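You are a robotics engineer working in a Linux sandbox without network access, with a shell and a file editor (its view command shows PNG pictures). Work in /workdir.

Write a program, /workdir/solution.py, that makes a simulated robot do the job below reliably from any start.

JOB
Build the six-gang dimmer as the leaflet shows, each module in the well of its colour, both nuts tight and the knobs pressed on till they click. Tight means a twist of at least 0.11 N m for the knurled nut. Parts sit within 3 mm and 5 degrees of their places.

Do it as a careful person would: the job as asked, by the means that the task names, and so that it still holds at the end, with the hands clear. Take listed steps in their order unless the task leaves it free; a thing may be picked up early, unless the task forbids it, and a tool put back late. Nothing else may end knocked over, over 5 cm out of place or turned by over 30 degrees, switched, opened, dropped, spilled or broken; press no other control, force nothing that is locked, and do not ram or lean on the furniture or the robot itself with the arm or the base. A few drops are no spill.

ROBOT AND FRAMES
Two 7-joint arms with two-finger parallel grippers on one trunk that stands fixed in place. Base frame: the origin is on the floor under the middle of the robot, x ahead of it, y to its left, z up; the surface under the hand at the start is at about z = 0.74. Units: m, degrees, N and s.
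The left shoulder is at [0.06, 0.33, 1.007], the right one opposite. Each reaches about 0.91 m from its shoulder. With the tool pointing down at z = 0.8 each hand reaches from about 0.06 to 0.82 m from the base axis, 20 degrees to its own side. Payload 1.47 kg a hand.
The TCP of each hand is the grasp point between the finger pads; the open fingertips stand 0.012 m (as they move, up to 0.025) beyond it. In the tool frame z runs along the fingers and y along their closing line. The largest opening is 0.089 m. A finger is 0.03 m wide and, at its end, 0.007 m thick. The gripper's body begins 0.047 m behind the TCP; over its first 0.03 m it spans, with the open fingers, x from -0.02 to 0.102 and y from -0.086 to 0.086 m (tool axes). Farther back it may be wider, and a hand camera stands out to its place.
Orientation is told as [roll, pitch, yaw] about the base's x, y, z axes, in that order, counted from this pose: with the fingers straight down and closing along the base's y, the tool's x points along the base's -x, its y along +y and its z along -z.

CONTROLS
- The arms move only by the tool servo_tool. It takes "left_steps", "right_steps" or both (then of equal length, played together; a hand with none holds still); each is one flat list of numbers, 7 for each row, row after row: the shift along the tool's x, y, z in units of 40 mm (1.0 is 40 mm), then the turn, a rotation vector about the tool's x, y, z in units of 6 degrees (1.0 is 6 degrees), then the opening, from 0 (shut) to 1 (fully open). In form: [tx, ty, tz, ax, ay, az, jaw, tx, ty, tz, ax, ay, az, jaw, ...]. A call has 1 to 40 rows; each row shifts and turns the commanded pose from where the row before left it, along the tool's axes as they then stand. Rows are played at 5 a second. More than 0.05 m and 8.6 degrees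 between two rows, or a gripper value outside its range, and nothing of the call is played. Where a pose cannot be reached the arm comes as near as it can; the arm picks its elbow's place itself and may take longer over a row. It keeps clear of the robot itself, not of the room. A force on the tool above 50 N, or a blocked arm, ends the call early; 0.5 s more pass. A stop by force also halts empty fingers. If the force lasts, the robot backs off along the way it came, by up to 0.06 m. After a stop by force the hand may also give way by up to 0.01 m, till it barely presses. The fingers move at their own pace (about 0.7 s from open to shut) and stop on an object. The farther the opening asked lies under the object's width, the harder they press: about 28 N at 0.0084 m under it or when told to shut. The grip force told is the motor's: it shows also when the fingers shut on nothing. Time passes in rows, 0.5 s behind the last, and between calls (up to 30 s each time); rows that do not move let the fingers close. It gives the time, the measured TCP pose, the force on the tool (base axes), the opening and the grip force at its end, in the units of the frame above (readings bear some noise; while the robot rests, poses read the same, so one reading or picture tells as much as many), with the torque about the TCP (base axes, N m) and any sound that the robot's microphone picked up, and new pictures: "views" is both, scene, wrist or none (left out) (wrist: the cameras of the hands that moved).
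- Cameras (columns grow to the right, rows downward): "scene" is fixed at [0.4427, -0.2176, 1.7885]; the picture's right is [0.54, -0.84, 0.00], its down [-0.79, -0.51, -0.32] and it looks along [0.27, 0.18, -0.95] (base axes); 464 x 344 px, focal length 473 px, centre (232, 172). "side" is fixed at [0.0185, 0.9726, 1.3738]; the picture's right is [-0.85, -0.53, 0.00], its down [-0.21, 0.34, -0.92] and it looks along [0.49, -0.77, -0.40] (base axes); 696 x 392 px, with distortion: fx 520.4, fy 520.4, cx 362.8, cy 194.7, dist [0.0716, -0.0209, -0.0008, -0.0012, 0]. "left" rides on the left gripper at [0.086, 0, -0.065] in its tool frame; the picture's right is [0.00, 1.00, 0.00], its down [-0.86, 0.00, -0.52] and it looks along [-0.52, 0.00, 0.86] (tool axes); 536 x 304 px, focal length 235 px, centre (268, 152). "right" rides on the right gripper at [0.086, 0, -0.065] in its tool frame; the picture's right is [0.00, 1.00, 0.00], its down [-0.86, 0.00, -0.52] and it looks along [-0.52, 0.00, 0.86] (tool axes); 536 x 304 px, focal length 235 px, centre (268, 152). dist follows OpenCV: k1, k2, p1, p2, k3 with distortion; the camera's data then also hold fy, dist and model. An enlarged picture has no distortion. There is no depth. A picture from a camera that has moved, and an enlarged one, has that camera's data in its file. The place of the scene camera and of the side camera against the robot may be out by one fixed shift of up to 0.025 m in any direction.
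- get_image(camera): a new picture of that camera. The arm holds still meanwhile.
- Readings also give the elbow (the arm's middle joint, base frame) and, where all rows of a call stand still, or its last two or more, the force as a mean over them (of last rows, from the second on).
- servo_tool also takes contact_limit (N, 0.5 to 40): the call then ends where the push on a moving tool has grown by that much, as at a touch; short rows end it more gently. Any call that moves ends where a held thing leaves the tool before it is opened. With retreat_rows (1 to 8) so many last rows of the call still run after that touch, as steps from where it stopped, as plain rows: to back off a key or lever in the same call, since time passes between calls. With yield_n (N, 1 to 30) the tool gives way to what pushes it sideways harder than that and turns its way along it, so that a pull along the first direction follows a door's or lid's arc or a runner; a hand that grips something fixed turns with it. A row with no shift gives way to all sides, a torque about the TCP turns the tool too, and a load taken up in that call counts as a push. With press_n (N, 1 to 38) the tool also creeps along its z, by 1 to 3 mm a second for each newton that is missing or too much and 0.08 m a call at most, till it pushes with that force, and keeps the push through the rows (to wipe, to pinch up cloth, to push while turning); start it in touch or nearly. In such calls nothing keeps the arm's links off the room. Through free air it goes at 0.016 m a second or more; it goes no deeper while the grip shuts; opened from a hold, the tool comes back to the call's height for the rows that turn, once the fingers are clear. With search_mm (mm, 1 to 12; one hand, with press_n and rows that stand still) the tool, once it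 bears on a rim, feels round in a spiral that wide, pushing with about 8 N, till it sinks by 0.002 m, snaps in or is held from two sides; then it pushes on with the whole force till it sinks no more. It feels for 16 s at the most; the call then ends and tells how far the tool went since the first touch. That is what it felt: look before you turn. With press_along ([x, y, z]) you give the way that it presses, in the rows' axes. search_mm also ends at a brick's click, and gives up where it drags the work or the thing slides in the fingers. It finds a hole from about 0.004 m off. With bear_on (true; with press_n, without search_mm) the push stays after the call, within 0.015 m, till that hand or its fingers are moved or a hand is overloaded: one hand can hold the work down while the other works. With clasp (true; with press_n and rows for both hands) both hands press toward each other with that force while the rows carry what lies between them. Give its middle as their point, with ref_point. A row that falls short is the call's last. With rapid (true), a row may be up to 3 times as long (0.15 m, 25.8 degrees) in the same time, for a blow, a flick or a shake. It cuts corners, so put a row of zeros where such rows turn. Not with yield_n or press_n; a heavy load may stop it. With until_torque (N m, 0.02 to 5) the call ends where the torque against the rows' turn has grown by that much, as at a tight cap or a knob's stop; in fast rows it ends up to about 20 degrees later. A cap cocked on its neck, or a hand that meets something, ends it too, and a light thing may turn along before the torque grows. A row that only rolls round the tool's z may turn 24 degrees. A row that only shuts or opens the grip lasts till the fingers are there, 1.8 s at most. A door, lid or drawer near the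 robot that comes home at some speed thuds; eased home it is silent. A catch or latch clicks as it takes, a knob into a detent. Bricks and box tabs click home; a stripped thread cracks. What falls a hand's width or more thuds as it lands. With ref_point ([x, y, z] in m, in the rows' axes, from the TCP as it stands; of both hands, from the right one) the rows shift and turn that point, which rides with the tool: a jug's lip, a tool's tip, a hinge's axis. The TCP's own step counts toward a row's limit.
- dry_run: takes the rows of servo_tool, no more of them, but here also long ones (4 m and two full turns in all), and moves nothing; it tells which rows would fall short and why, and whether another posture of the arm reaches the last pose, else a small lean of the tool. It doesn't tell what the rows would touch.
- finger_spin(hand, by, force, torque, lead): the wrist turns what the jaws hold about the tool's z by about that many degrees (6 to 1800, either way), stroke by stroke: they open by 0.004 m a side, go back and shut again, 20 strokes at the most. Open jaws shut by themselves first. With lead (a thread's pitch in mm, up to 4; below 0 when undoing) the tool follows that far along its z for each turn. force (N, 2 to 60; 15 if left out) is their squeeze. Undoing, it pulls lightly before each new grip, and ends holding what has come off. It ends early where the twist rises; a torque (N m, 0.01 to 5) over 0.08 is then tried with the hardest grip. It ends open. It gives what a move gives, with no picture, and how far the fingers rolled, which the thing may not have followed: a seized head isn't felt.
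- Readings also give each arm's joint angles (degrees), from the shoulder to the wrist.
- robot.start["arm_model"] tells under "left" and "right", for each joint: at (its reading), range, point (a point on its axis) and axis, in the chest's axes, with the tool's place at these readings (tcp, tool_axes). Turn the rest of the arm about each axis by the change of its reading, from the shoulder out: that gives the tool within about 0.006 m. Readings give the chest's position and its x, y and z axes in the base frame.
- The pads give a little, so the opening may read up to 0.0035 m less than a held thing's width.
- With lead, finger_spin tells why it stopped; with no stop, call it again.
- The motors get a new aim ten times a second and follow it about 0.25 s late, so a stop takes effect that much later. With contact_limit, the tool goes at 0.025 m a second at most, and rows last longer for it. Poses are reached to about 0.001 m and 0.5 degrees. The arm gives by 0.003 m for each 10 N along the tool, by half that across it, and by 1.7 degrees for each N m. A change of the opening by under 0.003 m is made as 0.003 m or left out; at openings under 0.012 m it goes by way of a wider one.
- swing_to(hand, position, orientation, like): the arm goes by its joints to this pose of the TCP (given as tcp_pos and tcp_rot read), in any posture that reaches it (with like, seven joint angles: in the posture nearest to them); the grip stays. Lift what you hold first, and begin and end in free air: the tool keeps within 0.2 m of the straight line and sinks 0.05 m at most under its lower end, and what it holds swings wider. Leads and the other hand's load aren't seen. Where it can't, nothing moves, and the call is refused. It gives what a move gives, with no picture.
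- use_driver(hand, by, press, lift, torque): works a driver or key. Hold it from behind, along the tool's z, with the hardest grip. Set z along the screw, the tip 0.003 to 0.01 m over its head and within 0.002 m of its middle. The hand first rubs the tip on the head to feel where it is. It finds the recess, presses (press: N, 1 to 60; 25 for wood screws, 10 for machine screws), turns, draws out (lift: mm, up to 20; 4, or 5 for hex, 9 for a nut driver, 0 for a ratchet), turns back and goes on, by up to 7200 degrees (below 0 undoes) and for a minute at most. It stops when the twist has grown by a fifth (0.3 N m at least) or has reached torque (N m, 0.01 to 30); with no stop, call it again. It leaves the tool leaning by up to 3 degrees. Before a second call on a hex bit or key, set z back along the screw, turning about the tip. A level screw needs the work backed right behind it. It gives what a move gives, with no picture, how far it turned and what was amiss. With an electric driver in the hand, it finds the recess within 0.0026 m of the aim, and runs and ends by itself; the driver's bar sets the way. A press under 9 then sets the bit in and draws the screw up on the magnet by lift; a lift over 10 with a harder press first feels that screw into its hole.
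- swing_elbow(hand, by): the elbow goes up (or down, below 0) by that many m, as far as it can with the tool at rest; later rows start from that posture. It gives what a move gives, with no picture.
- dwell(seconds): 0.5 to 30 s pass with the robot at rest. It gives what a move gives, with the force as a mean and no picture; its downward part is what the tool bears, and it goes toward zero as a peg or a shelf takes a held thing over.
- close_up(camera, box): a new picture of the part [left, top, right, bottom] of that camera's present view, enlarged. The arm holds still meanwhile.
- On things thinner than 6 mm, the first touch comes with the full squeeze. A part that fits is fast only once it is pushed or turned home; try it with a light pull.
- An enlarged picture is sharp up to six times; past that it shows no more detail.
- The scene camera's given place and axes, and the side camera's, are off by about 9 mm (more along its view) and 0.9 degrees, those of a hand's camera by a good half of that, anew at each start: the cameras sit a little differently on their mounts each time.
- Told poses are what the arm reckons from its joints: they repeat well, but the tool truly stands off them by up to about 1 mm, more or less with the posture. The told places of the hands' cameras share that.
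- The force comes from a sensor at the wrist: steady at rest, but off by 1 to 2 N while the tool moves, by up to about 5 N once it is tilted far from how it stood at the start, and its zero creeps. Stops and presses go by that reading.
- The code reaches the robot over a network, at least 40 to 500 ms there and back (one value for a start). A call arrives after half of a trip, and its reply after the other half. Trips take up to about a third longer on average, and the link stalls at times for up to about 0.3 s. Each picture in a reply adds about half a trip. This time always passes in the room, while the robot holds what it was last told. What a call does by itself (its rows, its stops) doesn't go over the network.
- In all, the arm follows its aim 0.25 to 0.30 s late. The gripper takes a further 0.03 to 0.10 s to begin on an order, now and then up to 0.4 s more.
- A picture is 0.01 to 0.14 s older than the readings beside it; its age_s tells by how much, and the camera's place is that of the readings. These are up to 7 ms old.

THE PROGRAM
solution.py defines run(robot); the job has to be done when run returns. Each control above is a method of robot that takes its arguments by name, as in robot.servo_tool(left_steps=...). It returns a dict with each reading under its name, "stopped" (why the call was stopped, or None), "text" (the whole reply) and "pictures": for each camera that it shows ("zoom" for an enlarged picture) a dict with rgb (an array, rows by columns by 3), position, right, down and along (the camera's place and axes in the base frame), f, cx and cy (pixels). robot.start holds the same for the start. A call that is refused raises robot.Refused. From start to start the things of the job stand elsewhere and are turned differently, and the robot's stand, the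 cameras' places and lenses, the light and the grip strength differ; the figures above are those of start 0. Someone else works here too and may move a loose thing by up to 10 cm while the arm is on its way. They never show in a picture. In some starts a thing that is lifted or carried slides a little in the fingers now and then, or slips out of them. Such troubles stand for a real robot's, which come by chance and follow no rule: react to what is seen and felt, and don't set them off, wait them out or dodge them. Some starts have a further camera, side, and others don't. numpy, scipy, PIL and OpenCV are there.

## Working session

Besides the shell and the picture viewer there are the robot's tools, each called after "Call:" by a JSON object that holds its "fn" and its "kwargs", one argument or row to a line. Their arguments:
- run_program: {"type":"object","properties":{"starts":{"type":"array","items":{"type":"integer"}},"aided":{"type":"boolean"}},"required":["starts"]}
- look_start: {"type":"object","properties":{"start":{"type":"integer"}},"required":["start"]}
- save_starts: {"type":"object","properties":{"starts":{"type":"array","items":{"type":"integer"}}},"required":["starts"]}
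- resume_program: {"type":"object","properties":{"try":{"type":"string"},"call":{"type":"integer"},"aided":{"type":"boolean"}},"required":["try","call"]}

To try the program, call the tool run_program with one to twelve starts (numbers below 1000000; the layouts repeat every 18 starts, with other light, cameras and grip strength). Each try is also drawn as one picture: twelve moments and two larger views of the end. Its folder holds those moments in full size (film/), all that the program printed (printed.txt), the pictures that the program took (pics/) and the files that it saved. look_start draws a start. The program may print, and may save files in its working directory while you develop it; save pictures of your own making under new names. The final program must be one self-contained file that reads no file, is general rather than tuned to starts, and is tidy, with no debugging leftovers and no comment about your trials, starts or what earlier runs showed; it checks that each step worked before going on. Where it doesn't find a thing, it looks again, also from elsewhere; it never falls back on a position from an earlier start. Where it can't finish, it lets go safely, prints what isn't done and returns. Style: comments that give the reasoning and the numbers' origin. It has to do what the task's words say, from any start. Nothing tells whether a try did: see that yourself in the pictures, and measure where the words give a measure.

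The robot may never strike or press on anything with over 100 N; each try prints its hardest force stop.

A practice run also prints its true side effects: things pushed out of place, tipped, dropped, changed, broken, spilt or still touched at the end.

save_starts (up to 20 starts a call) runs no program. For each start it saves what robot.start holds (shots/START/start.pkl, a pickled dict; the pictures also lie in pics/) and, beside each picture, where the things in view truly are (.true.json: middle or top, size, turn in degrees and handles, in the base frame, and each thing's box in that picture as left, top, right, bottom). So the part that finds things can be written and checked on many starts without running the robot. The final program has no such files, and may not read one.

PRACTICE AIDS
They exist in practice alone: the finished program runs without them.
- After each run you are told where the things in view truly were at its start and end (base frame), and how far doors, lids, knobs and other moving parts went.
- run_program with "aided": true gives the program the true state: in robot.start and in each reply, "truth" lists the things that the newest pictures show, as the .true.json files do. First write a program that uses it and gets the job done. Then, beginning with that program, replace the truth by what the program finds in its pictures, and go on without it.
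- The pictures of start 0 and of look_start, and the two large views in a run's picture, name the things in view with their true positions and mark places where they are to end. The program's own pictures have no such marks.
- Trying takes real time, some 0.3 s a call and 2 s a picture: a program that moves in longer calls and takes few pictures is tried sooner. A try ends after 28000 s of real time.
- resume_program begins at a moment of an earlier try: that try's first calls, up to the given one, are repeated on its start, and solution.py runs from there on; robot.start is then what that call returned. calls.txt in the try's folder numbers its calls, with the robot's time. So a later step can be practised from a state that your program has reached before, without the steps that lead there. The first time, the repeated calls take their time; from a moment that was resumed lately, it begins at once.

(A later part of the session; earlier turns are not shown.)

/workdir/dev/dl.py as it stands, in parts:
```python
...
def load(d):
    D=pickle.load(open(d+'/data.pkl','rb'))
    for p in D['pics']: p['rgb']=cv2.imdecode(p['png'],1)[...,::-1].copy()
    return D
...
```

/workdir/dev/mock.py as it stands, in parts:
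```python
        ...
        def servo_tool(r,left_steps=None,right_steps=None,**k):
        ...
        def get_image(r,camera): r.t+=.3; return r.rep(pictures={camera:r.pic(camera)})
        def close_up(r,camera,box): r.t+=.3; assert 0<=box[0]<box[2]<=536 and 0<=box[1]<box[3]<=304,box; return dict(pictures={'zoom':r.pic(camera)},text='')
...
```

Call:
{"fn": "run_program", "kwargs": {
  "starts": [306,1801,3602,9003,18004,36005,54006,90007,180008,360009,540010,900011]
}}

```text
start 306: the program ran to its end; ended at 1274 s after 542 calls; force stops 0; side effects: none; picture: runs/039_start306/film.png
truly, at the start (base frame, m): dimmer module middle [0.696, -0.157, 0.762], turned -91.0 degrees; dimmer module middle [0.746, -0.217, 0.762], turned 164.0 degrees; dimmer module middle [0.762, -0.135, 0.762], turned -15.0 degrees; dimmer module middle [0.652, -0.234, 0.762], turned 109.0 degrees; dimmer module middle [0.711, -0.409, 0.762], turned -151.0 degrees; dimmer module middle [0.499, 0.111, 0.762], turned 8.0 degrees; faceplate middle [0.71, 0.166, 0.775], turned -115.0 degrees; knurled nut middle [0.582, -0.107, 0.747], turned -75.0 degrees; knurled nut middle [0.457, 0.05, 0.747], turned 106.0 degrees; dimmer knob middle [0.591, -0.269, 0.748], turned -36.0 degrees; dimmer knob middle [0.793, 0.038, 0.748], turned -28.0 degrees; dimmer knob middle [0.5, -0.156, 0.748], turned 20.0 degrees; dimmer knob middle [0.721, 0.291, 0.748], turned -48.0 degrees; dimmer knob middle [0.815, 0.353, 0.748], turned 112.0 degrees; dimmer knob middle [0.551, 0.213, 0.748], turned 53.0 degrees
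truly, at the end (base frame, m): dimmer module middle [0.58, 0.056, 0.766], turned -90.0 degrees; dimmer module middle [0.58, 0.02, 0.766], turned -90.0 degrees; dimmer module middle [0.64, 0.056, 0.766], turned 90.0 degrees; dimmer module middle [0.58, -0.016, 0.766], turned -90.0 degrees; dimmer module middle [0.64, 0.02, 0.766], turned -90.0 degrees; dimmer module middle [0.64, -0.016, 0.766], turned -90.0 degrees; faceplate middle [0.61, 0.02, 0.773], turned -90.0 degrees; knurled nut middle [0.61, -0.041, 0.783], turned -65.0 degrees; knurled nut middle [0.61, 0.081, 0.783], turned 130.0 degrees; dimmer knob middle [0.58, 0.02, 0.786], turned 54.0 degrees; dimmer knob middle [0.64, 0.056, 0.786], turned -103.0 degrees; dimmer knob middle [0.58, 0.056, 0.786], turned 95.0 degrees; dimmer knob middle [0.64, -0.016, 0.786], turned 157.0 degrees; dimmer knob middle [0.64, 0.02, 0.786], turned 19.0 degrees; dimmer knob middle [0.58, -0.016, 0.786], turned -22.0 degrees
158 s: the fingers did not find the module
299 s: no part that is needed can be taken
394 s: the part slipped out of the fingers
1061 s: the part slipped out of the fingers
The dimmer is built.

start 1801: the program ran to its end; ended at 1041 s after 424 calls; force stops 0; side effects: none; picture: runs/039_start1801/film.png
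truly, at the start (base frame, m): dimmer module middle [0.518, -0.312, 0.762], turned 103.0 degrees; dimmer module middle [0.725, -0.051, 0.762], turned 79.0 degrees; dimmer module middle [0.669, -0.164, 0.762], turned 145.0 degrees; dimmer module middle [0.812, -0.079, 0.762], turned -91.0 degrees; dimmer module middle [0.711, -0.235, 0.762], turned 97.0 degrees; dimmer module middle [0.478, 0.079, 0.762], turned -177.0 degrees; faceplate middle [0.621, 0.306, 0.775], turned -105.0 degrees; knurled nut middle [0.819, 0.173, 0.747], turned 39.0 degrees; knurled nut middle [0.621, -0.367, 0.747], turned -163.0 degrees; dimmer knob middle [0.543, -0.094, 0.748], turned 176.0 degrees; dimmer knob middle [0.451, -0.228, 0.748], turned -4.0 degrees; dimmer knob middle [0.752, -0.178, 0.748], turned -98.0 degrees; dimmer knob middle [0.73, 0.13, 0.748], turned 92.0 degrees; dimmer knob middle [0.553, 0.159, 0.748], turned -101.0 degrees; dimmer knob middle [0.717, 0.228, 0.748], turned 75.0 degrees; plate rest middle [0.621, 0.306, 0.758], turned -105.0 degrees
truly, at the end (base frame, m): dimmer module middle [0.58, 0.055, 0.766], turned -90.0 degrees; dimmer module middle [0.64, 0.02, 0.766], turned 90.0 degrees; dimmer module middle [0.58, -0.015, 0.766], turned -90.0 degrees; dimmer module middle [0.64, 0.055, 0.766], turned -90.0 degrees; dimmer module middle [0.58, 0.02, 0.766], turned 90.0 degrees; dimmer module middle [0.64, -0.016, 0.766], turned 90.0 degrees; faceplate middle [0.61, 0.019, 0.773], turned 90.0 degrees; knurled nut middle [0.61, -0.041, 0.783], turned -53.0 degrees; knurled nut middle [0.61, 0.081, 0.783], turned -88.0 degrees; dimmer knob middle [0.64, 0.02, 0.786], turned 176.0 degrees; dimmer knob middle [0.58, -0.015, 0.786], turned -34.0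 degrees; dimmer knob middle [0.64, 0.055, 0.786], turned -23.0 degrees; dimmer knob middle [0.58, 0.055, 0.786], turned 18.0 degrees; dimmer knob middle [0.64, -0.016, 0.786], turned -147.0 degrees; dimmer knob middle [0.58, 0.02, 0.786], turned 0.0 degrees; plate rest middle [0.621, 0.306, 0.758], turned -105.0 degrees
299 s: no knob stands at [ 0.61 -0.08]
932 s: the fingers did not find the knob
The dimmer is built.

start 3602: the program ran to its end; ended at 2699 s after 1587 calls; force stops 0; side effects: none; picture: runs/039_start3602/film.png
truly, at the start (base frame, m): dimmer module middle [0.463, -0.088, 0.762], turned -123.0 degrees; dimmer module middle [0.684, -0.334, 0.762], turned -167.0 degrees; dimmer module middle [0.758, -0.25, 0.762], turned -60.0 degrees; dimmer module middle [0.618, 0.038, 0.762], turned 62.0 degrees; dimmer module middle [0.554, 0.007, 0.762], turned -20.0 degrees; dimmer module middle [0.912, -0.525, 0.762], turned -158.0 degrees; faceplate middle [0.692, 0.184, 0.775], turned -108.0 degrees; knurled nut middle [0.624, -0.196, 0.747], turned 76.0 degrees; knurled nut middle [0.805, -0.055, 0.747], turned 78.0 degrees; dimmer knob middle [0.733, -0.434, 0.748], turned -132.0 degrees; dimmer knob middle [0.532, -0.329, 0.748], turned -11.0 degrees; dimmer knob middle [0.513, -0.379, 0.748], turned -46.0 degrees; dimmer knob middle [0.76, -0.167, 0.748], turned 0.0 degrees; dimmer knob middle [0.796, -0.004, 0.748], turned -149.0 degrees; dimmer knob middle [0.529, 0.172, 0.748], turned 12.0 degrees; plate rest middle [0.692, 0.184, 0.758], turned -108.0 degrees
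truly, at the end (base frame, m): dimmer module middle [0.63, -0.044, 0.766], turned -90.0 degrees; dimmer module middle [0.69, -0.08, 0.766], turned -90.0 degrees; dimmer module middle [0.69, -0.044, 0.766], turned 90.0 degrees; dimmer module middle [0.63, -0.116, 0.766], turned 90.0 degrees; dimmer module middle [0.63, -0.08, 0.766], turned -90.0 degrees; dimmer module middle [0.928, -0.53, 0.762], turned -152.0 degrees; faceplate middle [0.692, 0.184, 0.775], turned -108.0 degrees; knurled nut middle [0.624, -0.196, 0.747], turned 76.0 degrees; knurled nut middle [0.805, -0.055, 0.747], turned 78.0 degrees; dimmer knob middle [0.733, -0.434, 0.748], turned -132.0 degrees; dimmer knob middle [0.532, -0.329, 0.748], turned -11.0 degrees; dimmer knob middle [0.513, -0.379, 0.748], turned -46.0 degrees; dimmer knob middle [0.76, -0.16, 0.748], turned 6.0 degrees; dimmer knob middle [0.796, -0.004, 0.748], turned -149.0 degrees; dimmer knob middle [0.529, 0.172, 0.748], turned 12.0 degrees
240 s: the part slipped out of the fingers
404 s: the fingers did not find the module
416 s: no part that is needed can be taken
480 s: no part that is needed can be taken
543 s: no part that is needed can be taken
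596 s: no part that is needed can be taken
655 s: no part that is needed can be taken
724 s: no part that is needed can be taken
778 s: no part that is needed can be taken
836 s: no part that is needed can be taken
902 s: no part that is needed can be taken
956 s: no part that is needed can be taken
1013 s: no part that is needed can be taken
1092 s: no part that is needed can be taken
1147 s: no part that is needed can be taken
1205 s: no part that is needed can be taken
1272 s: no part that is needed can be taken
1325 s: no part that is needed can be taken
1384 s: no part that is needed can be taken
1447 s: no part that is needed can be taken
1500 s: no part that is needed can be taken
1558 s: no part that is needed can be taken
1624 s: no part that is needed can be taken
1676 s: no part that is needed can be taken
1735 s: no part that is needed can be taken
1798 s: no part that is needed can be taken
1850 s: no part that is needed can be taken
1909 s: no part that is needed can be taken
1978 s: no part that is needed can be taken
2031 s: no part that is needed can be taken
2089 s: no part that is needed can be taken
2153 s: no part that is needed can be taken
2206 s: no part that is needed can be taken
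2264 s: no part that is needed can be taken
2327 s: no part that is needed can be taken
2382 s: no part that is needed can be taken
2441 s: no part that is needed can be taken
2508 s: no part that is needed can be taken
2562 s: no part that is needed can be taken
2621 s: no part that is needed can be taken
2688 s: no part that is needed can be taken
Not fitted: blue module, nut, nut, knob, knob, knob, knob, knob, knob, faceplate

start 9003: the program ran to its end; ended at 1223 s after 508 calls; force stops 0; side effects: none; picture: runs/039_start9003/film.png
truly, at the start (base frame, m): dimmer module middle [0.783, 0.056, 0.762], turned 133.0 degrees; dimmer module middle [0.643, -0.078, 0.762], turned -179.0 degrees; dimmer module middle [0.628, -0.413, 0.762], turned -65.0 degrees; dimmer module middle [0.723, 0.076, 0.762], turned -93.0 degrees; dimmer module middle [0.542, -0.26, 0.762], turned -70.0 degrees; dimmer module middle [0.734, -0.238, 0.762], turned -170.0 degrees; faceplate middle [0.608, 0.301, 0.775], turned -79.0 degrees; knurled nut middle [0.741, 0.148, 0.747], turned 45.0 degrees; dimmer knob middle [0.524, -0.108, 0.748], turned 153.0 degrees; dimmer knob middle [0.544, -0.192, 0.748], turned 53.0 degrees; dimmer knob middle [0.743, -0.07, 0.748], turned 128.0 degrees; dimmer knob middle [0.743, 0.231, 0.748], turned 162.0 degrees; dimmer knob middle [0.568, 0.188, 0.748], turned 103.0 degrees; dimmer knob middle [0.652, 0.181, 0.748], turned -31.0 degrees; plate rest middle [0.608, 0.301, 0.758], turned -79.0 degrees
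truly, at the end (base frame, m): dimmer module middle [0.64, 0.035, 0.766], turned 90.0 degrees; dimmer module middle [0.58, 0.07, 0.766], turned -90.0 degrees; dimmer module middle [0.58, 0.034, 0.766], turned -90.0 degrees; dimmer module middle [0.64, 0.106, 0.766], turned -90.0 degrees; dimmer module middle [0.64, 0.07, 0.766], turned 90.0 degrees; dimmer module middle [0.58, 0.106, 0.766], turned -90.0 degrees; faceplate middle [0.61, 0.07, 0.773], turned 90.0 degrees; knurled nut middle [0.61, 0.131, 0.783], turned -38.0 degrees; knurled nut middle [0.61, 0.009, 0.783], turned -17.0 degrees; dimmer knob middle [0.58, 0.034, 0.786], turned 108.0 degrees; dimmer knob middle [0.58, 0.106, 0.786], turned 128.0 degrees; dimmer knob middle [0.58, 0.07, 0.786], turned -157.0 degrees; dimmer knob middle [0.64, 0.035, 0.786], turned 85.0 degrees; dimmer knob middle [0.64, 0.07, 0.786], turned 101.0 degrees; dimmer knob middle [0.64, 0.106, 0.786], turned -30.0 degrees; plate rest middle [0.608, 0.301, 0.758], turned -79.0 degrees
142 s: no module stands at [ 0.64 -0.08]
205 s: the part slipped out of the fingers
453 s: the part slipped out of the fingers
The dimmer is built.

start 18004: the program ran to its end; ended at 1035 s after 407 calls; force stops 0; side effects: none; picture: runs/039_start18004/film.png
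truly, at the start (base frame, m): dimmer module middle [0.711, -0.242, 0.762], turned -157.0 degrees; dimmer module middle [0.58, -0.437, 0.762], turned -175.0 degrees; dimmer module middle [0.729, -0.037, 0.762], turned -116.0 degrees; dimmer module middle [0.817, -0.161, 0.762], turned 109.0 degrees; dimmer module middle [0.745, -0.11, 0.762], turned 126.0 degrees; dimmer module middle [0.443, 0.03, 0.762], turned 84.0 degrees; faceplate middle [0.581, 0.278, 0.775], turned -55.0 degrees; knurled nut middle [0.732, 0.072, 0.747], turned -14.0 degrees; knurled nut middle [0.454, -0.096, 0.747], turned 12.0 degrees; dimmer knob middle [0.795, 0.116, 0.748], turned 47.0 degrees; dimmer knob middle [0.682, -0.185, 0.748], turned 160.0 degrees; dimmer knob middle [0.712, 0.119, 0.748], turned -59.0 degrees; dimmer knob middle [0.53, 0.131, 0.748], turned -83.0 degrees; dimmer knob middle [0.497, 0.079, 0.748], turned 4.0 degrees; dimmer knob middle [0.709, 0.253, 0.748], turned 121.0 degrees; plate rest middle [0.581, 0.278, 0.758], turned -55.0 degrees
truly, at the end (base frame, m): dimmer module middle [0.58, 0.055, 0.766], turned -90.0 degrees; dimmer module middle [0.58, 0.02, 0.766], turned -90.0 degrees; dimmer module middle [0.64, 0.056, 0.766], turned -90.0 degrees; dimmer module middle [0.58, -0.015, 0.766], turned -90.0 degrees; dimmer module middle [0.64, 0.02, 0.766], turned -90.0 degrees; dimmer module middle [0.64, -0.015, 0.766], turned 90.0 degrees; faceplate middle [0.61, 0.02, 0.773], turned -90.0 degrees; knurled nut middle [0.61, 0.081, 0.783], turned -99.0 degrees; knurled nut middle [0.61, -0.041, 0.783], turned -49.0 degrees; dimmer knob middle [0.64, 0.056, 0.786], turned -28.0 degrees; dimmer knob middle [0.58, 0.055, 0.786], turned -125.0 degrees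; dimmer knob middle [0.58, 0.02, 0.786], turned -164.0 degrees; dimmer knob middle [0.64, 0.02, 0.786], turned -114.0 degrees; dimmer knob middle [0.64, -0.015, 0.786], turned -72.0 degrees; dimmer knob middle [0.58, -0.015, 0.786], turned 30.0 degrees; plate rest middle [0.581, 0.278, 0.758], turned -55.0 degrees
The dimmer is built.

start 36005: the program ran to its end; ended at 1124 s after 399 calls; force stops 0; side effects: none; picture: runs/039_start36005/film.png
truly, at the start (base frame, m): dimmer module middle [0.449, -0.384, 0.762], turned 88.0 degrees; dimmer module middle [0.742, -0.173, 0.762], turned -149.0 degrees; dimmer module middle [0.673, -0.274, 0.762], turned 6.0 degrees; dimmer module middle [0.704, -0.088, 0.762], turned 149.0 degrees; dimmer module middle [0.796, -0.288, 0.762], turned 89.0 degrees; dimmer module middle [0.522, -0.17, 0.762], turned -110.0 degrees; faceplate middle [0.649, 0.252, 0.775], turned -124.0 degrees; knurled nut middle [0.778, -0.038, 0.747], turned -98.0 degrees; knurled nut middle [0.512, -0.109, 0.747], turned 34.0 degrees; dimmer knob middle [0.525, -0.44, 0.748], turned 121.0 degrees; dimmer knob middle [0.807, -0.194, 0.748], turned -95.0 degrees; dimmer knob middle [0.762, -0.085, 0.748], turned -157.0 degrees; dimmer knob middle [0.611, 0.381, 0.748], turned 131.0 degrees; dimmer knob middle [0.838, 0.282, 0.748], turned 53.0 degrees; dimmer knob middle [0.718, 0.083, 0.748], turned 68.0 degrees; plate rest middle [0.649, 0.252, 0.758], turned -124.0 degrees
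truly, at the end (base frame, m): dimmer module middle [0.64, -0.015, 0.766], turned -90.0 degrees; dimmer module middle [0.58, 0.02, 0.766], turned -90.0 degrees; dimmer module middle [0.58, -0.015, 0.766], turned 90.0 degrees; dimmer module middle [0.64, 0.056, 0.766], turned -90.0 degrees; dimmer module middle [0.64, 0.02, 0.766], turned 90.0 degrees; dimmer module middle [0.58, 0.056, 0.766], turned -90.0 degrees; faceplate middle [0.61, 0.02, 0.773], turned -90.0 degrees; knurled nut middle [0.61, 0.081, 0.783], turned -49.0 degrees; knurled nut middle [0.61, -0.041, 0.783], turned 75.0 degrees; dimmer knob middle [0.58, 0.056, 0.786], turned -134.0 degrees; dimmer knob middle [0.64, 0.02, 0.786], turned -21.0 degrees; dimmer knob middle [0.64, 0.056, 0.786], turned -83.0 degrees; dimmer knob middle [0.58, -0.015, 0.786], turned 43.0 degrees; dimmer knob middle [0.64, -0.015, 0.786], turned -21.0 degrees; dimmer knob middle [0.58, 0.02, 0.786], turned -21.0 degrees; plate rest middle [0.649, 0.252, 0.758], turned -124.0 degrees
The dimmer is built.

start 54006: the program ran to its end; ended at 1106 s after 456 calls; force stops 0; side effects: none; picture: runs/039_start54006/film.png
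truly, at the start (base frame, m): dimmer module middle [0.91, -0.296, 0.762], turned 158.0 degrees; dimmer module middle [0.778, 0.046, 0.762], turned 163.0 degrees; dimmer module middle [0.535, -0.427, 0.762], turned -5.0 degrees; dimmer module middle [0.426, -0.026, 0.762], turned 11.0 degrees; dimmer module middle [0.562, -0.125, 0.762], turned -22.0 degrees; dimmer module middle [0.644, -0.31, 0.762], turned 33.0 degrees; faceplate middle [0.582, 0.284, 0.775], turned -126.0 degrees; knurled nut middle [0.855, -0.338, 0.747], turned -20.0 degrees; knurled nut middle [0.669, -0.426, 0.747], turned -145.0 degrees; dimmer knob middle [0.625, -0.136, 0.748], turned 21.0 degrees; dimmer knob middle [0.623, -0.211, 0.748], turned -120.0 degrees; dimmer knob middle [0.729, -0.431, 0.748], turned 175.0 degrees; dimmer knob middle [0.751, 0.186, 0.748], turned -13.0 degrees; dimmer knob middle [0.711, 0.367, 0.748], turned 42.0 degrees; dimmer knob middle [0.632, 0.17, 0.748], turned -12.0 degrees
truly, at the end (base frame, m): dimmer module middle [0.64, -0.016, 0.766], turned -90.0 degrees; dimmer module middle [0.64, 0.02, 0.766], turned 90.0 degrees; dimmer module middle [0.64, 0.056, 0.766], turned 90.0 degrees; dimmer module middle [0.58, -0.015, 0.766], turned -90.0 degrees; dimmer module middle [0.58, 0.02, 0.766], turned -90.0 degrees; dimmer module middle [0.58, 0.056, 0.766], turned 90.0 degrees; faceplate middle [0.61, 0.02, 0.773], turned -90.0 degrees; knurled nut middle [0.61, -0.041, 0.783], turned 54.0 degrees; knurled nut middle [0.61, 0.081, 0.783], turned -59.0 degrees; dimmer knob middle [0.58, 0.02, 0.786], turned 97.0 degrees; dimmer knob middle [0.58, 0.056, 0.786], turned -46.0 degrees; dimmer knob middle [0.64, 0.056, 0.786], turned -87.0 degrees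; dimmer knob middle [0.64, 0.02, 0.786], turned -87.0 degrees; dimmer knob middle [0.64, -0.016, 0.786], turned -47.0 degrees; dimmer knob middle [0.58, -0.015, 0.786], turned -87.0 degrees; plate rest middle [0.582, 0.284, 0.758], turned -126.0 degrees
865 s: the fingers did not find the knob
994 s: no part that is needed can be taken
The dimmer is built.

start 90007: the program ran to its end; ended at 1072 s after 431 calls; force stops 0; side effects: none; picture: runs/039_start90007/film.png
truly, at the start (base frame, m): dimmer module middle [0.671, -0.038, 0.762], turned 154.0 degrees; dimmer module middle [0.729, -0.248, 0.762], turned -168.0 degrees; dimmer module middle [0.738, -0.178, 0.762], turned -152.0 degrees; dimmer module middle [0.434, -0.262, 0.762], turned 156.0 degrees; dimmer module middle [0.734, 0.09, 0.762], turned 41.0 degrees; dimmer module middle [0.731, 0.167, 0.762], turned -78.0 degrees; faceplate middle [0.671, 0.363, 0.775], turned -79.0 degrees; knurled nut middle [0.489, -0.252, 0.747], turned -125.0 degrees; knurled nut middle [0.747, -0.001, 0.747], turned -17.0 degrees; dimmer knob middle [0.501, -0.179, 0.748], turned 129.0 degrees; dimmer knob middle [0.445, 0.028, 0.748], turned -81.0 degrees; dimmer knob middle [0.661, -0.136, 0.748], turned 13.0 degrees; dimmer knob middle [0.882, 0.422, 0.748], turned -68.0 degrees; dimmer knob middle [0.415, 0.151, 0.748], turned 136.0 degrees; dimmer knob middle [0.673, 0.476, 0.748], turned 174.0 degrees; plate rest middle [0.671, 0.363, 0.758], turned -79.0 degrees
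truly, at the end (base frame, m): dimmer module middle [0.58, 0.156, 0.766], turned -90.0 degrees; dimmer module middle [0.64, 0.12, 0.766], turned -90.0 degrees; dimmer module middle [0.64, 0.156, 0.766], turned -90.0 degrees; dimmer module middle [0.58, 0.084, 0.766], turned -90.0 degrees; dimmer module middle [0.58, 0.12, 0.766], turned -90.0 degrees; dimmer module middle [0.64, 0.085, 0.766], turned -90.0 degrees; faceplate middle [0.61, 0.12, 0.773], turned -90.0 degrees; knurled nut middle [0.61, 0.059, 0.783], turned -68.0 degrees; knurled nut middle [0.61, 0.181, 0.783], turned -90.0 degrees; dimmer knob middle [0.64, 0.085, 0.786], turned 84.0 degrees; dimmer knob middle [0.58, 0.12, 0.786], turned -126.0 degrees; dimmer knob middle [0.58, 0.156, 0.786], turned 88.0 degrees; dimmer knob middle [0.64, 0.156, 0.786], turned -164.0 degrees; dimmer knob middle [0.58, 0.084, 0.786], turned 76.0 degrees; dimmer knob middle [0.64, 0.12, 0.786], turned 69.0 degrees; plate rest middle [0.671, 0.363, 0.758], turned -79.0 degrees
124 s: the fingers did not find the module
The dimmer is built.

start 180008: the program ran to its end; ended at 1216 s after 496 calls; force stops 0; side effects: none; picture: runs/039_start180008/film.png
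truly, at the start (base frame, m): dimmer module middle [0.621, -0.146, 0.762], turned 5.0 degrees; dimmer module middle [0.721, 0.06, 0.762], turned 56.0 degrees; dimmer module middle [0.902, -0.22, 0.762], turned 74.0 degrees; dimmer module middle [0.767, 0.154, 0.762], turned 127.0 degrees; dimmer module middle [0.517, 0.109, 0.762], turned 117.0 degrees; dimmer module middle [0.692, -0.01, 0.762], turned 155.0 degrees; faceplate middle [0.684, 0.379, 0.775], turned -76.0 degrees; knurled nut middle [0.716, 0.122, 0.747], turned -153.0 degrees; knurled nut middle [0.805, -0.045, 0.747], turned -72.0 degrees; dimmer knob middle [0.654, -0.35, 0.748], turned 40.0 degrees; dimmer knob middle [0.573, -0.02, 0.748], turned -161.0 degrees; dimmer knob middle [0.712, -0.274, 0.748], turned -33.0 degrees; dimmer knob middle [0.684, 0.233, 0.748], turned -141.0 degrees; dimmer knob middle [0.864, 0.348, 0.748], turned -105.0 degrees; dimmer knob middle [0.761, 0.215, 0.748], turned -33.0 degrees
truly, at the end (base frame, m): dimmer module middle [0.58, 0.156, 0.766], turned 90.0 degrees; dimmer module middle [0.58, 0.12, 0.766], turned 90.0 degrees; dimmer module middle [0.64, 0.156, 0.766], turned 90.0 degrees; dimmer module middle [0.58, 0.085, 0.766], turned 90.0 degrees; dimmer module middle [0.64, 0.12, 0.766], turned 90.0 degrees; dimmer module middle [0.64, 0.085, 0.766], turned 90.0 degrees; faceplate middle [0.609, 0.12, 0.773], turned -90.0 degrees; knurled nut middle [0.61, 0.059, 0.783], turned 100.0 degrees; knurled nut middle [0.61, 0.181, 0.783], turned -148.0 degrees; dimmer knob middle [0.58, 0.12, 0.786], turned 130.0 degrees; dimmer knob middle [0.58, 0.085, 0.786], turned 154.0 degrees; dimmer knob middle [0.58, 0.156, 0.786], turned 57.0 degrees; dimmer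 knob middle [0.64, 0.12, 0.786], turned 69.0 degrees; dimmer knob middle [0.64, 0.156, 0.786], turned 164.0 degrees; dimmer knob middle [0.64, 0.085, 0.786], turned -108.0 degrees; plate rest middle [0.684, 0.379, 0.758], turned -76.0 degrees
953 s: nothing is felt where the part should be
The dimmer is built.

start 360009: the program ran to its end; ended at 1134 s after 418 calls; force stops 0; side effects: none; picture: runs/039_start360009/film.png
truly, at the start (base frame, m): dimmer module middle [0.48, -0.245, 0.762], turned -128.0 degrees; dimmer module middle [0.798, -0.212, 0.762], turned 77.0 degrees; dimmer module middle [0.527, -0.171, 0.762], turned -30.0 degrees; dimmer module middle [0.484, -0.08, 0.762], turned 165.0 degrees; dimmer module middle [0.669, -0.398, 0.762], turned -24.0 degrees; dimmer module middle [0.741, -0.12, 0.762], turned -176.0 degrees; faceplate middle [0.576, 0.319, 0.775], turned -112.0 degrees; knurled nut middle [0.701, -0.059, 0.747], turned 6.0 degrees; knurled nut middle [0.566, 0.206, 0.747], turned 17.0 degrees; dimmer knob middle [0.81, -0.008, 0.748], turned -163.0 degrees; dimmer knob middle [0.617, -0.389, 0.748], turned 71.0 degrees; dimmer knob middle [0.643, -0.117, 0.748], turned 111.0 degrees; dimmer knob middle [0.687, 0.287, 0.748], turned 45.0 degrees; dimmer knob middle [0.758, 0.441, 0.748], turned -75.0 degrees; dimmer knob middle [0.782, 0.392, 0.748], turned 44.0 degrees; plate rest middle [0.576, 0.319, 0.758], turned -112.0 degrees
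truly, at the end (base frame, m): dimmer module middle [0.58, 0.056, 0.766], turned -90.0 degrees; dimmer module middle [0.64, 0.021, 0.766], turned 90.0 degrees; dimmer module middle [0.58, -0.015, 0.766], turned -90.0 degrees; dimmer module middle [0.64, 0.056, 0.766], turned 90.0 degrees; dimmer module middle [0.58, 0.02, 0.766], turned 90.0 degrees; dimmer module middle [0.64, -0.015, 0.766], turned -90.0 degrees; faceplate middle [0.61, 0.02, 0.773], turned -90.0 degrees; knurled nut middle [0.61, -0.041, 0.783], turned 56.0 degrees; knurled nut middle [0.61, 0.081, 0.783], turned -121.0 degrees; dimmer knob middle [0.64, 0.056, 0.786], turned 132.0 degrees; dimmer knob middle [0.58, 0.056, 0.786], turned 161.0 degrees; dimmer knob middle [0.58, 0.02, 0.786], turned 156.0 degrees; dimmer knob middle [0.58, -0.015, 0.786], turned -45.0 degrees; dimmer knob middle [0.64, 0.021, 0.786], turned 180.0 degrees; dimmer knob middle [0.64, -0.015, 0.786], turned -46.0 degrees; plate rest middle [0.576, 0.319, 0.758], turned -112.0 degrees
The dimmer is built.

start 540010: the program ran to its end; ended at 1405 s after 614 calls; force stops 0; side effects: none; picture: runs/039_start540010/film.png
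truly, at the start (base frame, m): dimmer module middle [0.725, -0.074, 0.762], turned 95.0 degrees; dimmer module middle [0.856, -0.359, 0.762], turned -133.0 degrees; dimmer module middle [0.793, -0.253, 0.762], turned 136.0 degrees; dimmer module middle [0.598, -0.136, 0.762], turned -169.0 degrees; dimmer module middle [0.614, -0.258, 0.762], turned -41.0 degrees; dimmer module middle [0.471, 0.054, 0.762], turned -151.0 degrees; faceplate middle [0.579, 0.204, 0.775], turned -64.0 degrees; knurled nut middle [0.485, -0.054, 0.747], turned -70.0 degrees; knurled nut middle [0.42, -0.094, 0.747], turned -20.0 degrees; dimmer knob middle [0.51, -0.103, 0.748], turned 148.0 degrees; dimmer knob middle [0.73, -0.286, 0.748], turned -6.0 degrees; dimmer knob middle [0.71, -0.404, 0.748], turned 84.0 degrees; dimmer knob middle [0.661, -0.1, 0.748], turned -91.0 degrees; dimmer knob middle [0.795, 0.056, 0.748], turned -89.0 degrees; dimmer knob middle [0.732, 0.094, 0.748], turned 65.0 degrees; plate rest middle [0.579, 0.204, 0.758], turned -64.0 degrees
truly, at the end (base frame, m): dimmer module middle [0.64, -0.015, 0.766], turned 90.0 degrees; dimmer module middle [0.64, 0.02, 0.766], turned -90.0 degrees; dimmer module middle [0.64, 0.056, 0.766], turned -90.0 degrees; dimmer module middle [0.58, -0.015, 0.766], turned -90.0 degrees; dimmer module middle [0.58, 0.02, 0.766], turned 90.0 degrees; dimmer module middle [0.58, 0.056, 0.766], turned -90.0 degrees; faceplate middle [0.61, 0.02, 0.773], turned -90.0 degrees; knurled nut middle [0.61, 0.081, 0.783], turned -34.0 degrees; knurled nut middle [0.61, -0.041, 0.783], turned -79.0 degrees; dimmer knob middle [0.58, 0.056, 0.786], turned -152.0 degrees; dimmer knob middle [0.58, 0.02, 0.786], turned 84.0 degrees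; dimmer knob middle [0.58, -0.015, 0.786], turned 173.0 degrees; dimmer knob middle [0.64, 0.02, 0.786], turned -77.0 degrees; dimmer knob middle [0.64, 0.056, 0.786], turned -164.0 degrees; dimmer knob middle [0.64, -0.015, 0.786], turned -12.0 degrees; plate rest middle [0.579, 0.204, 0.758], turned -64.0 degrees
160 s: the part slipped out of the fingers
545 s: the part slipped out of the fingers
615 s: the part slipped out of the fingers
685 s: the part slipped out of the fingers
The dimmer is built.

start 900011: the program ran to its end; ended at 1414 s after 643 calls; force stops 0; side effects: none; picture: runs/039_start900011/film.png
truly, at the start (base frame, m): dimmer module middle [0.549, 0.029, 0.762], turned -61.0 degrees; dimmer module middle [0.641, -0.296, 0.762], turned 103.0 degrees; dimmer module middle [0.708, -0.179, 0.762], turned 97.0 degrees; dimmer module middle [0.713, -0.511, 0.762], turned -12.0 degrees; dimmer module middle [0.746, -0.27, 0.762], turned -32.0 degrees; dimmer module middle [0.728, 0.103, 0.762], turned 134.0 degrees; faceplate middle [0.529, 0.19, 0.775], turned -75.0 degrees; knurled nut middle [0.678, -0.235, 0.747], turned -136.0 degrees; knurled nut middle [0.629, -0.451, 0.747], turned 101.0 degrees; dimmer knob middle [0.818, -0.183, 0.748], turned 44.0 degrees; dimmer knob middle [0.625, -0.212, 0.748], turned 49.0 degrees; dimmer knob middle [0.794, -0.113, 0.748], turned -114.0 degrees; dimmer knob middle [0.702, -0.118, 0.748], turned -32.0 degrees; dimmer knob middle [0.656, 0.202, 0.748], turned -90.0 degrees; dimmer knob middle [0.631, 0.145, 0.748], turned -153.0 degrees; plate rest middle [0.529, 0.19, 0.758], turned -75.0 degrees
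truly, at the end (base frame, m): dimmer module middle [0.69, -0.066, 0.766], turned -90.0 degrees; dimmer module middle [0.69, -0.03, 0.766], turned -90.0 degrees; dimmer module middle [0.63, -0.065, 0.766], turned 90.0 degrees; dimmer module middle [0.69, 0.005, 0.766], turned -90.0 degrees; dimmer module middle [0.63, -0.03, 0.766], turned 90.0 degrees; dimmer module middle [0.63, 0.006, 0.766], turned 90.0 degrees; faceplate middle [0.66, -0.03, 0.773], turned -90.0 degrees; knurled nut middle [0.66, 0.031, 0.783], turned -79.0 degrees; knurled nut middle [0.66, -0.091, 0.783], turned -170.0 degrees; dimmer knob middle [0.69, -0.03, 0.786], turned 118.0 degrees; dimmer knob middle [0.63, 0.006, 0.786], turned 125.0 degrees; dimmer knob middle [0.69, 0.005, 0.786], turned -43.0 degrees; dimmer knob middle [0.63, -0.03, 0.786], turned 116.0 degrees; dimmer knob middle [0.63, -0.065, 0.786], turned -165.0 degrees; dimmer knob middle [0.69, -0.066, 0.786], turned 173.0 degrees; plate rest middle [0.529, 0.19, 0.758], turned -75.0 degrees
136 s: the part slipped out of the fingers
942 s: the knob does not click
1221 s: the part slipped out of the fingers
The dimmer is built.
```

```bash
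cd /workdir; cp solution.py /workdir/dev/solution_039.py; ls runs/039_start3602; ls runs/039_start3602/pics | wc -l; awk '{print}' runs/039_start3602/calls.txt | awk 'NR>=175 && NR<=225' | cut -c1-220
```

```text
calls.txt
film
film.png
pics
printed.txt
solution.py
1318
175 298.4 s servo_tool
176 299.3 s servo_tool
177 300.2 s servo_tool
178 302.6 s servo_tool
179 306.2 s swing_to
180 310.0 s servo_tool
181 310.1 s close_up
182 312.8 s servo_tool
183 312.9 s close_up
184 324.9 s servo_tool
185 329.0 s servo_tool
186 330.2 s servo_tool
187 332.4 s servo_tool
188 335.3 s servo_tool
189 339.3 s servo_tool
190 341.3 s servo_tool
191 342.6 s servo_tool
192 344.8 s servo_tool
193 346.8 s servo_tool
194 346.9 s close_up
195 348.8 s servo_tool
196 348.9 s close_up
197 351.0 s servo_tool
198 351.1 s close_up
199 353.7 s servo_tool
200 353.9 s close_up
201 366.6 s servo_tool
202 366.7 s get_image
203 367.1 s close_up
204 368.6 s servo_tool
205 372.8 s servo_tool
206 374.2 s servo_tool
207 374.3 s close_up
208 376.6 s servo_tool
209 380.0 s servo_tool
210 383.2 s servo_tool
211 385.9 s servo_tool
212 387.1 s servo_tool
213 388.7 s servo_tool
214 390.7 s servo_tool
215 390.9 s close_up
216 395.0 s servo_tool
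217 395.1 s get_image
218 395.4 s close_up
219 397.0 s servo_tool
220 398.8 s servo_tool
221 402.8 s servo_tool
222 404.1 s servo_tool
223 405.3 s servo_tool
224 407.1 s servo_tool
225 409.1 s servo_tool
```

```bash
cd /workdir/runs/039_start3602; ls pics | grep -E "^2(1[5-9]|2[0-9]|3[0-9])_" | head -30; awk 'NR>=226 && NR<=240' calls.txt; ls film
```

```text
216_zoom.json
216_zoom.png
229_zoom.json
229_zoom.png
231_zoom.json
231_zoom.png
233_zoom.json
233_zoom.png
235_zoom.json
235_zoom.png
238_right.json
238_right.png
239_zoom.json
239_zoom.png
226 409.2 s close_up
227 411.1 s servo_tool
228 411.2 s close_up
229 413.3 s servo_tool
230 413.4 s close_up
231 415.8 s servo_tool
232 415.9 s close_up
233 426.8 s servo_tool
234 430.8 s servo_tool
235 430.9 s close_up
236 434.6 s servo_tool
237 434.7 s close_up
238 440.7 s servo_tool
239 440.8 s close_up
240 442.7 s servo_tool
00_0s.png
01_55s.png
02_142s.png
03_228s.png
04_367s.png
05_701s.png
06_871s.png
07_1205s.png
08_1485s.png
09_1828s.png
10_2496s.png
11_2699s.png
```

```bash
cd /workdir; grep -n -E "PLAN .*\[9[01][0-9]\.[0-9], -5" runs/*/log.txt | cut -c1-240 | tail -12; n=$(grep -n -E "PLAN .*\[9[01][0-9]\.[0-9], -5" runs/035_start272/log.txt | head -1 | cut -d: -f1); sed -n "$n,$((n+22))p" runs/035_start272/log.txt | cut -c1-260; cat dev/lim.py; ls runs/039_start3602/pics | sed -n '150,200p' | grep png | tr '\n' ' '
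```

```text
runs/022_start2/log.txt:144: 310.3 handle PLAN right module blue [911.1, -525.2] lean 55 w 0.006 facing 350 cost 9.5 clear 60.9 None None
runs/022_start2/log.txt:147: 315.3 handle PLAN right module blue [912.1, -524.8] lean 55 w 0.006 facing 352 cost 12.6 clear 61.7 None None
runs/024_start2/log.txt:141: 297.0 handle PLAN right module blue [910.9, -525.4] lean 55 w 0.006 facing 350 cost 9.4 clear 61.0 None None
runs/024_start2/log.txt:144: 301.8 handle PLAN right module blue [912.3, -524.8] lean 55 w 0.006 facing 352 cost 12.6 clear 61.5 None None
runs/027_start2/log.txt:135: 295.1 handle PLAN right module blue [912.1, -525.0] lean 55 w 0.006 facing 350 cost 9.5 clear 61.6 None None
runs/027_start2/log.txt:138: 299.9 handle PLAN right module blue [912.2, -524.5] lean 55 w 0.006 facing 352 cost 12.6 clear 63.5 None None
runs/035_start272/log.txt:337: 725.2 fetch PLAN right ('module', 'blue', [910.8, -525.1, 755.0], 0) lean 55>55 w 0.006 0.018 facing -10 cost 9.4 clear 61.3 None None cpu 0.0
runs/035_start272/log.txt:341: 729.7 fetch PLAN right ('module', 'blue', [912.1, -525.8, 755.0], 0) lean 55>55 w 0.006 0.018 facing -8 cost 9.6 clear 61.6 None None cpu 0.0
 725.2 fetch PLAN right ('module', 'blue', [910.8, -525.1, 755.0], 0) lean 55>55 w 0.006 0.018 facing -10 cost 9.4 clear 61.3 None None cpu 0.0
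 729.7 look/travel #365 r servo 17  [828.1, -509.5, 827.6] [-0.1, 35.1, 170.2] F [-0.8, -0.6, 0.3] w 18.0 [5, 58, -26, 71, 49, 24, -33] 
 729.7 fetch/inspect FIT 150 module q 1.00 [912.1, -525.8, 740.0] yaw 21.5 d [0.5, 0.1, 0.0] [0.0, 0.0, 1.5]
 729.7 fetch PARTS [('k', 530.0, 170.0), ('n', 624.0, -196.0), ('n', 806.0, -55.0), ('k', 760.0, -166.0), ('k', 796.0, -4.0), ('k', 514.0, -380.0), ('k', 532.0, -330.0), ('k', 732.0, -434.0), ('mb', 912.0, -526.0)]
 729.7 fetch PLAN right ('module', 'blue', [912.1, -525.8, 755.0], 0) lean 55>55 w 0.006 0.018 facing -8 cost 9.6 clear 61.6 None None cpu 0.0
 732.5 travel/rise #368 r servo 4  [828.2, -509.6, 836.2] [-0.1, 35.1, 170.2] F [-0.5, -0.9, 0.6] w 18.0 [5, 57, -27, 71, 48, 25, -32] 
 734.5 take/travel #369 r servo 6  [901.6, -524.1, 870.9] [0.0, 55.1, 171.4] F [-0.6, -0.6, 0.3] w 18.0 [-4, 69, -13, 51, 55, 9, -45] 
 738.7 fetch/take #370 r servo 17 {'contact_limit': 5} [901.3, -523.6, 804.4] [0.0, 55.1, 171.5] F [-0.3, -0.9, 0.3] w 18.0 [-6, 78, -8, 44, 55, 5, -48] 
 740.2 fetch/take #371 r servo 2  [901.2, -523.9, 804.4] [0.0, 55.1, 171.5] F [-0.4, -0.9, 0.6] w 5.9 [-6, 78, -8, 44, 55, 5, -48] 
 740.2 take/see_held FIT 151 module q 0.04 [912.4, -526.1, 740.0] yaw 21.5 d [0.4, 0.0, 0.0] [0.0, 0.0, 0.0]
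 743.0 travel/rise #373 r servo 8  [901.4, -523.6, 871.1] [0.0, 55.0, 171.4] F [-0.8, -0.7, 0.2] w 5.9 [-4, 69, -14, 51, 57, 9, -46] 
 745.9 set_down/travel #374 r servo 10  [649.1, -497.6, 870.9] [-0.1, 54.8, 168.7] F [-0.5, -0.9, -0.2] w 5.9 [-70, 53, 71, 128, 39, -45, -73] 
 749.7 fetch/set_down #375 r servo 15 {'contact_limit': 4.0} [649.1, -497.4, 812.4] [0.0, 54.8, 168.7] F [-0.8, -1.0, 0.0] w 5.9 [-67, 64, 66, 127, 29, -50, -72] 
 752.0 fetch/set_down #376 r servo 7 {'contact_limit': 3} [649.5, -496.7, 804.0] [0.1, 55.0, 168.9] F [-0.7, -0.8, 1.4] w 5.9 [-66, 65, 64, 126, 28, -51, -71] ["stopped in row 7 (right hand): the force on the tool changed by as much as was asked; the commanded
 753.4 set_down/release #377 r servo 2  [649.5, -496.7, 804.0] [0.1, 55.0, 168.8] F [-0.5, -0.8, 0.7] w 18.0 [-66, 65, 64, 126, 28, -51, -71] 
 755.4 release/rise #378 r servo 6  [648.7, -497.1, 833.2] [0.1, 55.0, 168.8] F [-0.8, -0.8, 0.5] w 18.0 [-68, 59, 67, 128, 32, -49, -71] 
 755.4 fetch PARTS [('k', 530.0, 170.0), ('n', 624.0, -196.0), ('n', 806.0, -55.0), ('k', 760.0, -166.0), ('k', 796.0, -4.0), ('k', 514.0, -380.0), ('k', 532.0, -330.0), ('k', 732.0, -434.0), ('mb', 660.0, -500.0)]
 755.4 fetch PLAN right ('module', 'blue', [660.0, -500.0, 755.0], 0) lean 0>0 w 0.038 0.05 facing 19 cost 1.1 clear 62.7 [-35.6, -30.0] 0 cpu 0.0
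 758.6 look/travel #379 r servo 11  [641.2, -505.5, 860.3] [0.1, 0.1, -161.3] F [-0.9, -1.4, 0.3] w 49.9 [-4, 33, -16, 90, 10, 58, -42] 
 758.6 fetch/inspect FIT 153 module q 0.98 [661.1, -499.3, 740.0] yaw 18.6 d [-0.2, 0.3, 0.0] [0.0, 0.0, -1.4]
 758.6 fetch PARTS [('k', 530.0, 170.0), ('n', 624.0, -196.0), ('n', 806.0, -55.0), ('k', 760.0, -166.0), ('k', 796.0, -4.0), ('k', 514.0, -380.0), ('k', 532.0, -330.0), ('k', 732.0, -434.0), ('mb', 661.0, -499.0)]
 758.6 fetch PLAN right ('module', 'blue', [661.1, -499.3, 755.0], 0) lean 0>0 w 0.038 0.05 facing 19 cost 1.1 clear 61.4 [-35.6, -30.0] 0 cpu 0.0
 761.2 take/travel #382 r servo 4  [661.4, -498.2, 846.4] [0.0, 0.1, -161.3] F [-1.0, -1.0, 0.3] w 49.9 [-4, 38, -15, 86, 11, 58, -41] 
STATE['limit']=3500
1090_zoom.png 1094_left.png 1096_left.png 1098_left.png 1100_left.png 1102_left.png 1104_left.png 1107_right.png 1109_right.png 1111_right.png 1113_right.png 1115_right.png 1118_right.png 1121_zoom.png 1123_zoom.png 1125_zoom.png 1129_left.png 1131_left.png 1134_left.png 1136_left.png 1138_left.png 1140_left.png 1143_right.png 1145_right.png 1147_right.png 1149_right.png 
```

```bash
cd /workdir/runs/039_start3602; cat pics/216_zoom.json; echo; python - <<'E'
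import glob,json,cv2,numpy as np,re
fs=sorted(glob.glob('pics/*.png'),key=lambda f:int(re.findall(r'(\d+)_',f)[0]))
ims=[]
for f in fs:
    n=int(re.findall(r'(\d+)_',f)[0])
    if 222<=n<=262:
        j=json.load(open(f[:-3]+'json')); print(f,np.round(j.get('position',[0]),3))
        im=cv2.imread(f); cv2.putText(im,str(n),(5,20),0,0.7,(0,255,255),2); ims.append(im)
while len(ims)%3: ims.append(ims[0]*0)
cv2.imwrite('/tmp/m.png',np.vstack([np.hstack(ims[i:i+3]) for i in range(0,len(ims),3)]))
E
```

```text
{"position": [0.8657, -0.3411, 0.9549], "right": [0.1459, -0.9893, -0.0005], "down": [-0.9469, -0.1398, 0.2897], "along": [-0.2866, -0.0419, -0.9571], "f": 667.3, "cx": 672.1, "cy": 144.9, "age_s": 0.086}
pics/229_zoom.png [ 0.54  -0.276  0.963]
pics/231_zoom.png [ 0.68  -0.26   0.963]
pics/233_zoom.png [ 0.724 -0.125  0.964]
pics/235_zoom.png [ 0.753 -0.382  0.964]
pics/238_right.png [ 0.73  -0.254  0.925]
pics/239_zoom.png [ 0.73  -0.254  0.924]
pics/243_zoom.png [ 0.75  -0.251  0.845]
pics/252_zoom.png [0.69  0.041 0.895]
pics/254_right.png [ 0.86  -0.516  0.93 ]
pics/255_zoom.png [ 0.86  -0.516  0.93 ]
```

View /tmp/m.png

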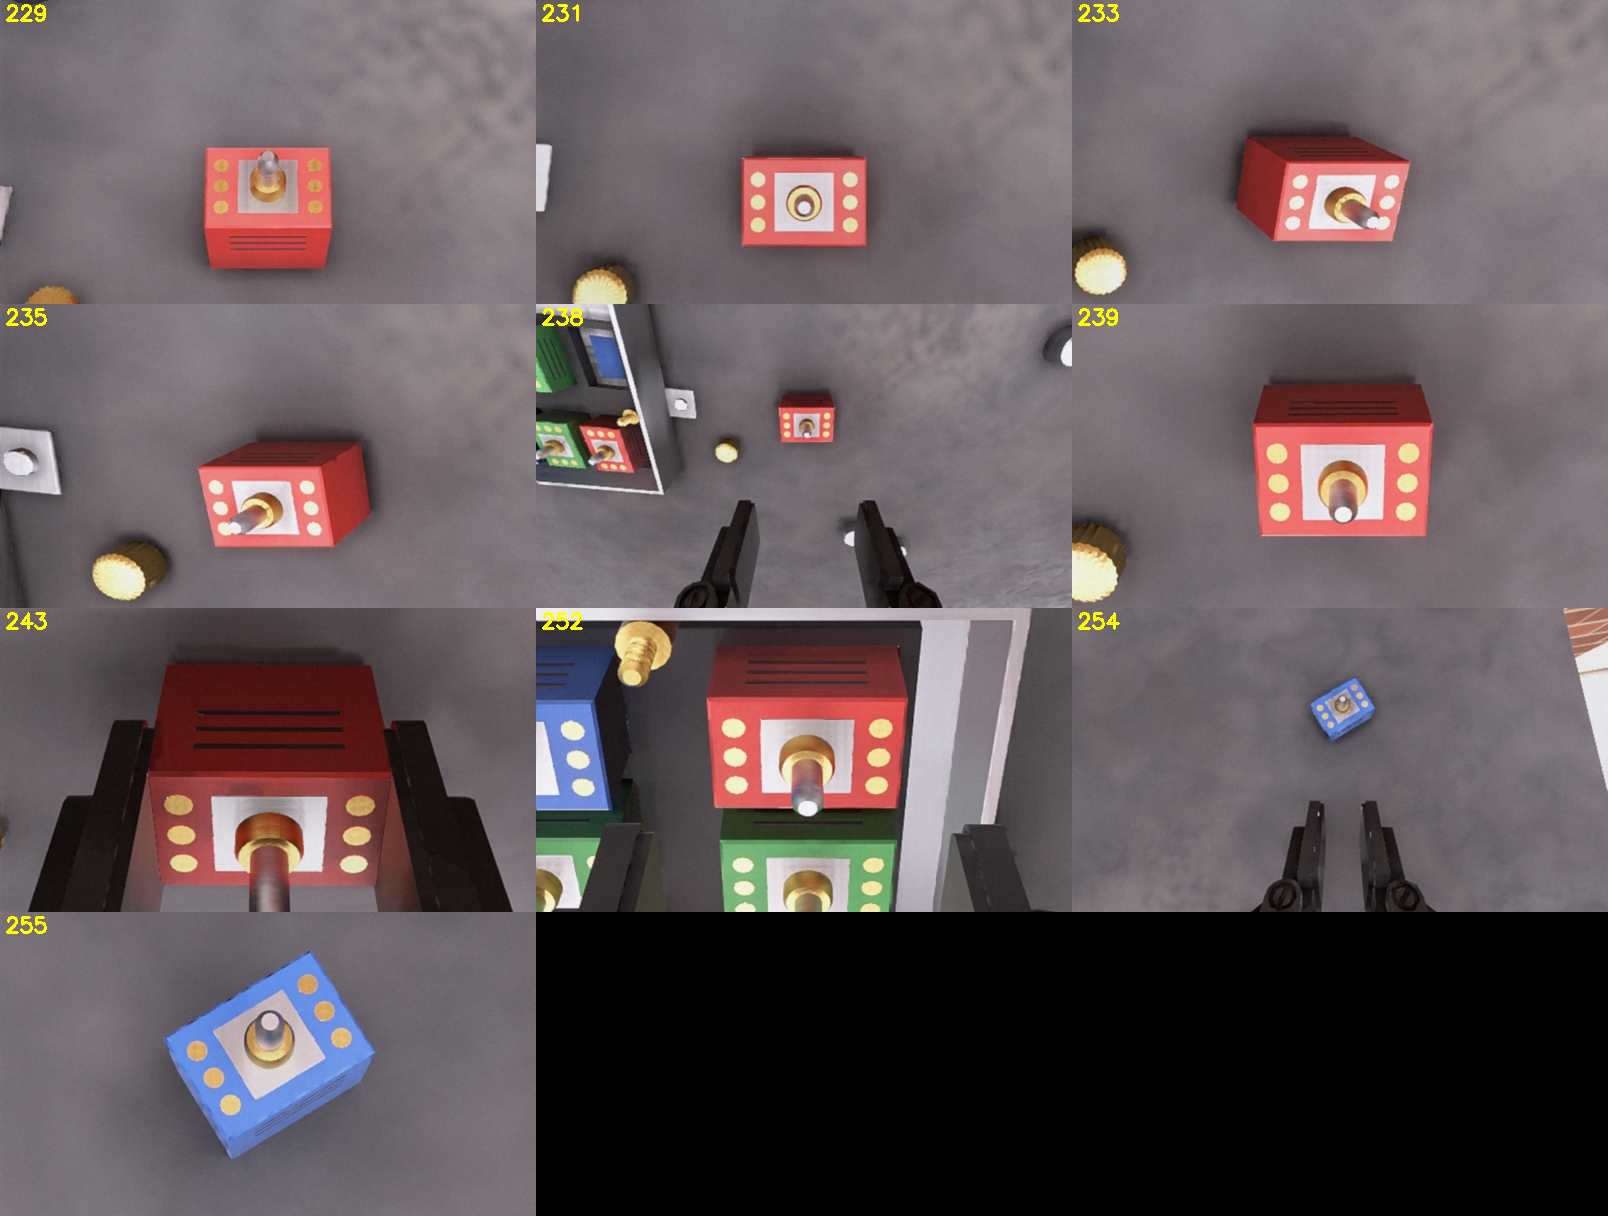

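```bash
cd /workdir; cat > solution.py <<'E'
import numpy as np, cv2
def show(r):
    print(r['time_s'], r['right_tcp_pos'], r['right_tcp_rot'], r['right_force'], r['right_grip_width'], r['right_joint angles'], r.get('stopped'))
def run(robot):
    show(robot.start)
    ims=[]
    def pic():
        ims.append(robot.get_image(camera='right')['pictures']['right']['rgb'])
        ims.append(robot.close_up(camera='right',box=[170,150,370,264])['pictures']['zoom']['rgb'])
    pic()
    r=robot.servo_tool(right_steps=[0,0,0,0,0,0,0]*2); show(r); pic()
    cv2.imwrite('m.png',np.vstack([np.hstack([cv2.resize(i,(536,304)) for i in ims[k:k+2]]) for k in (0,2)])[...,::-1])
E
```

```text
(no output)
```

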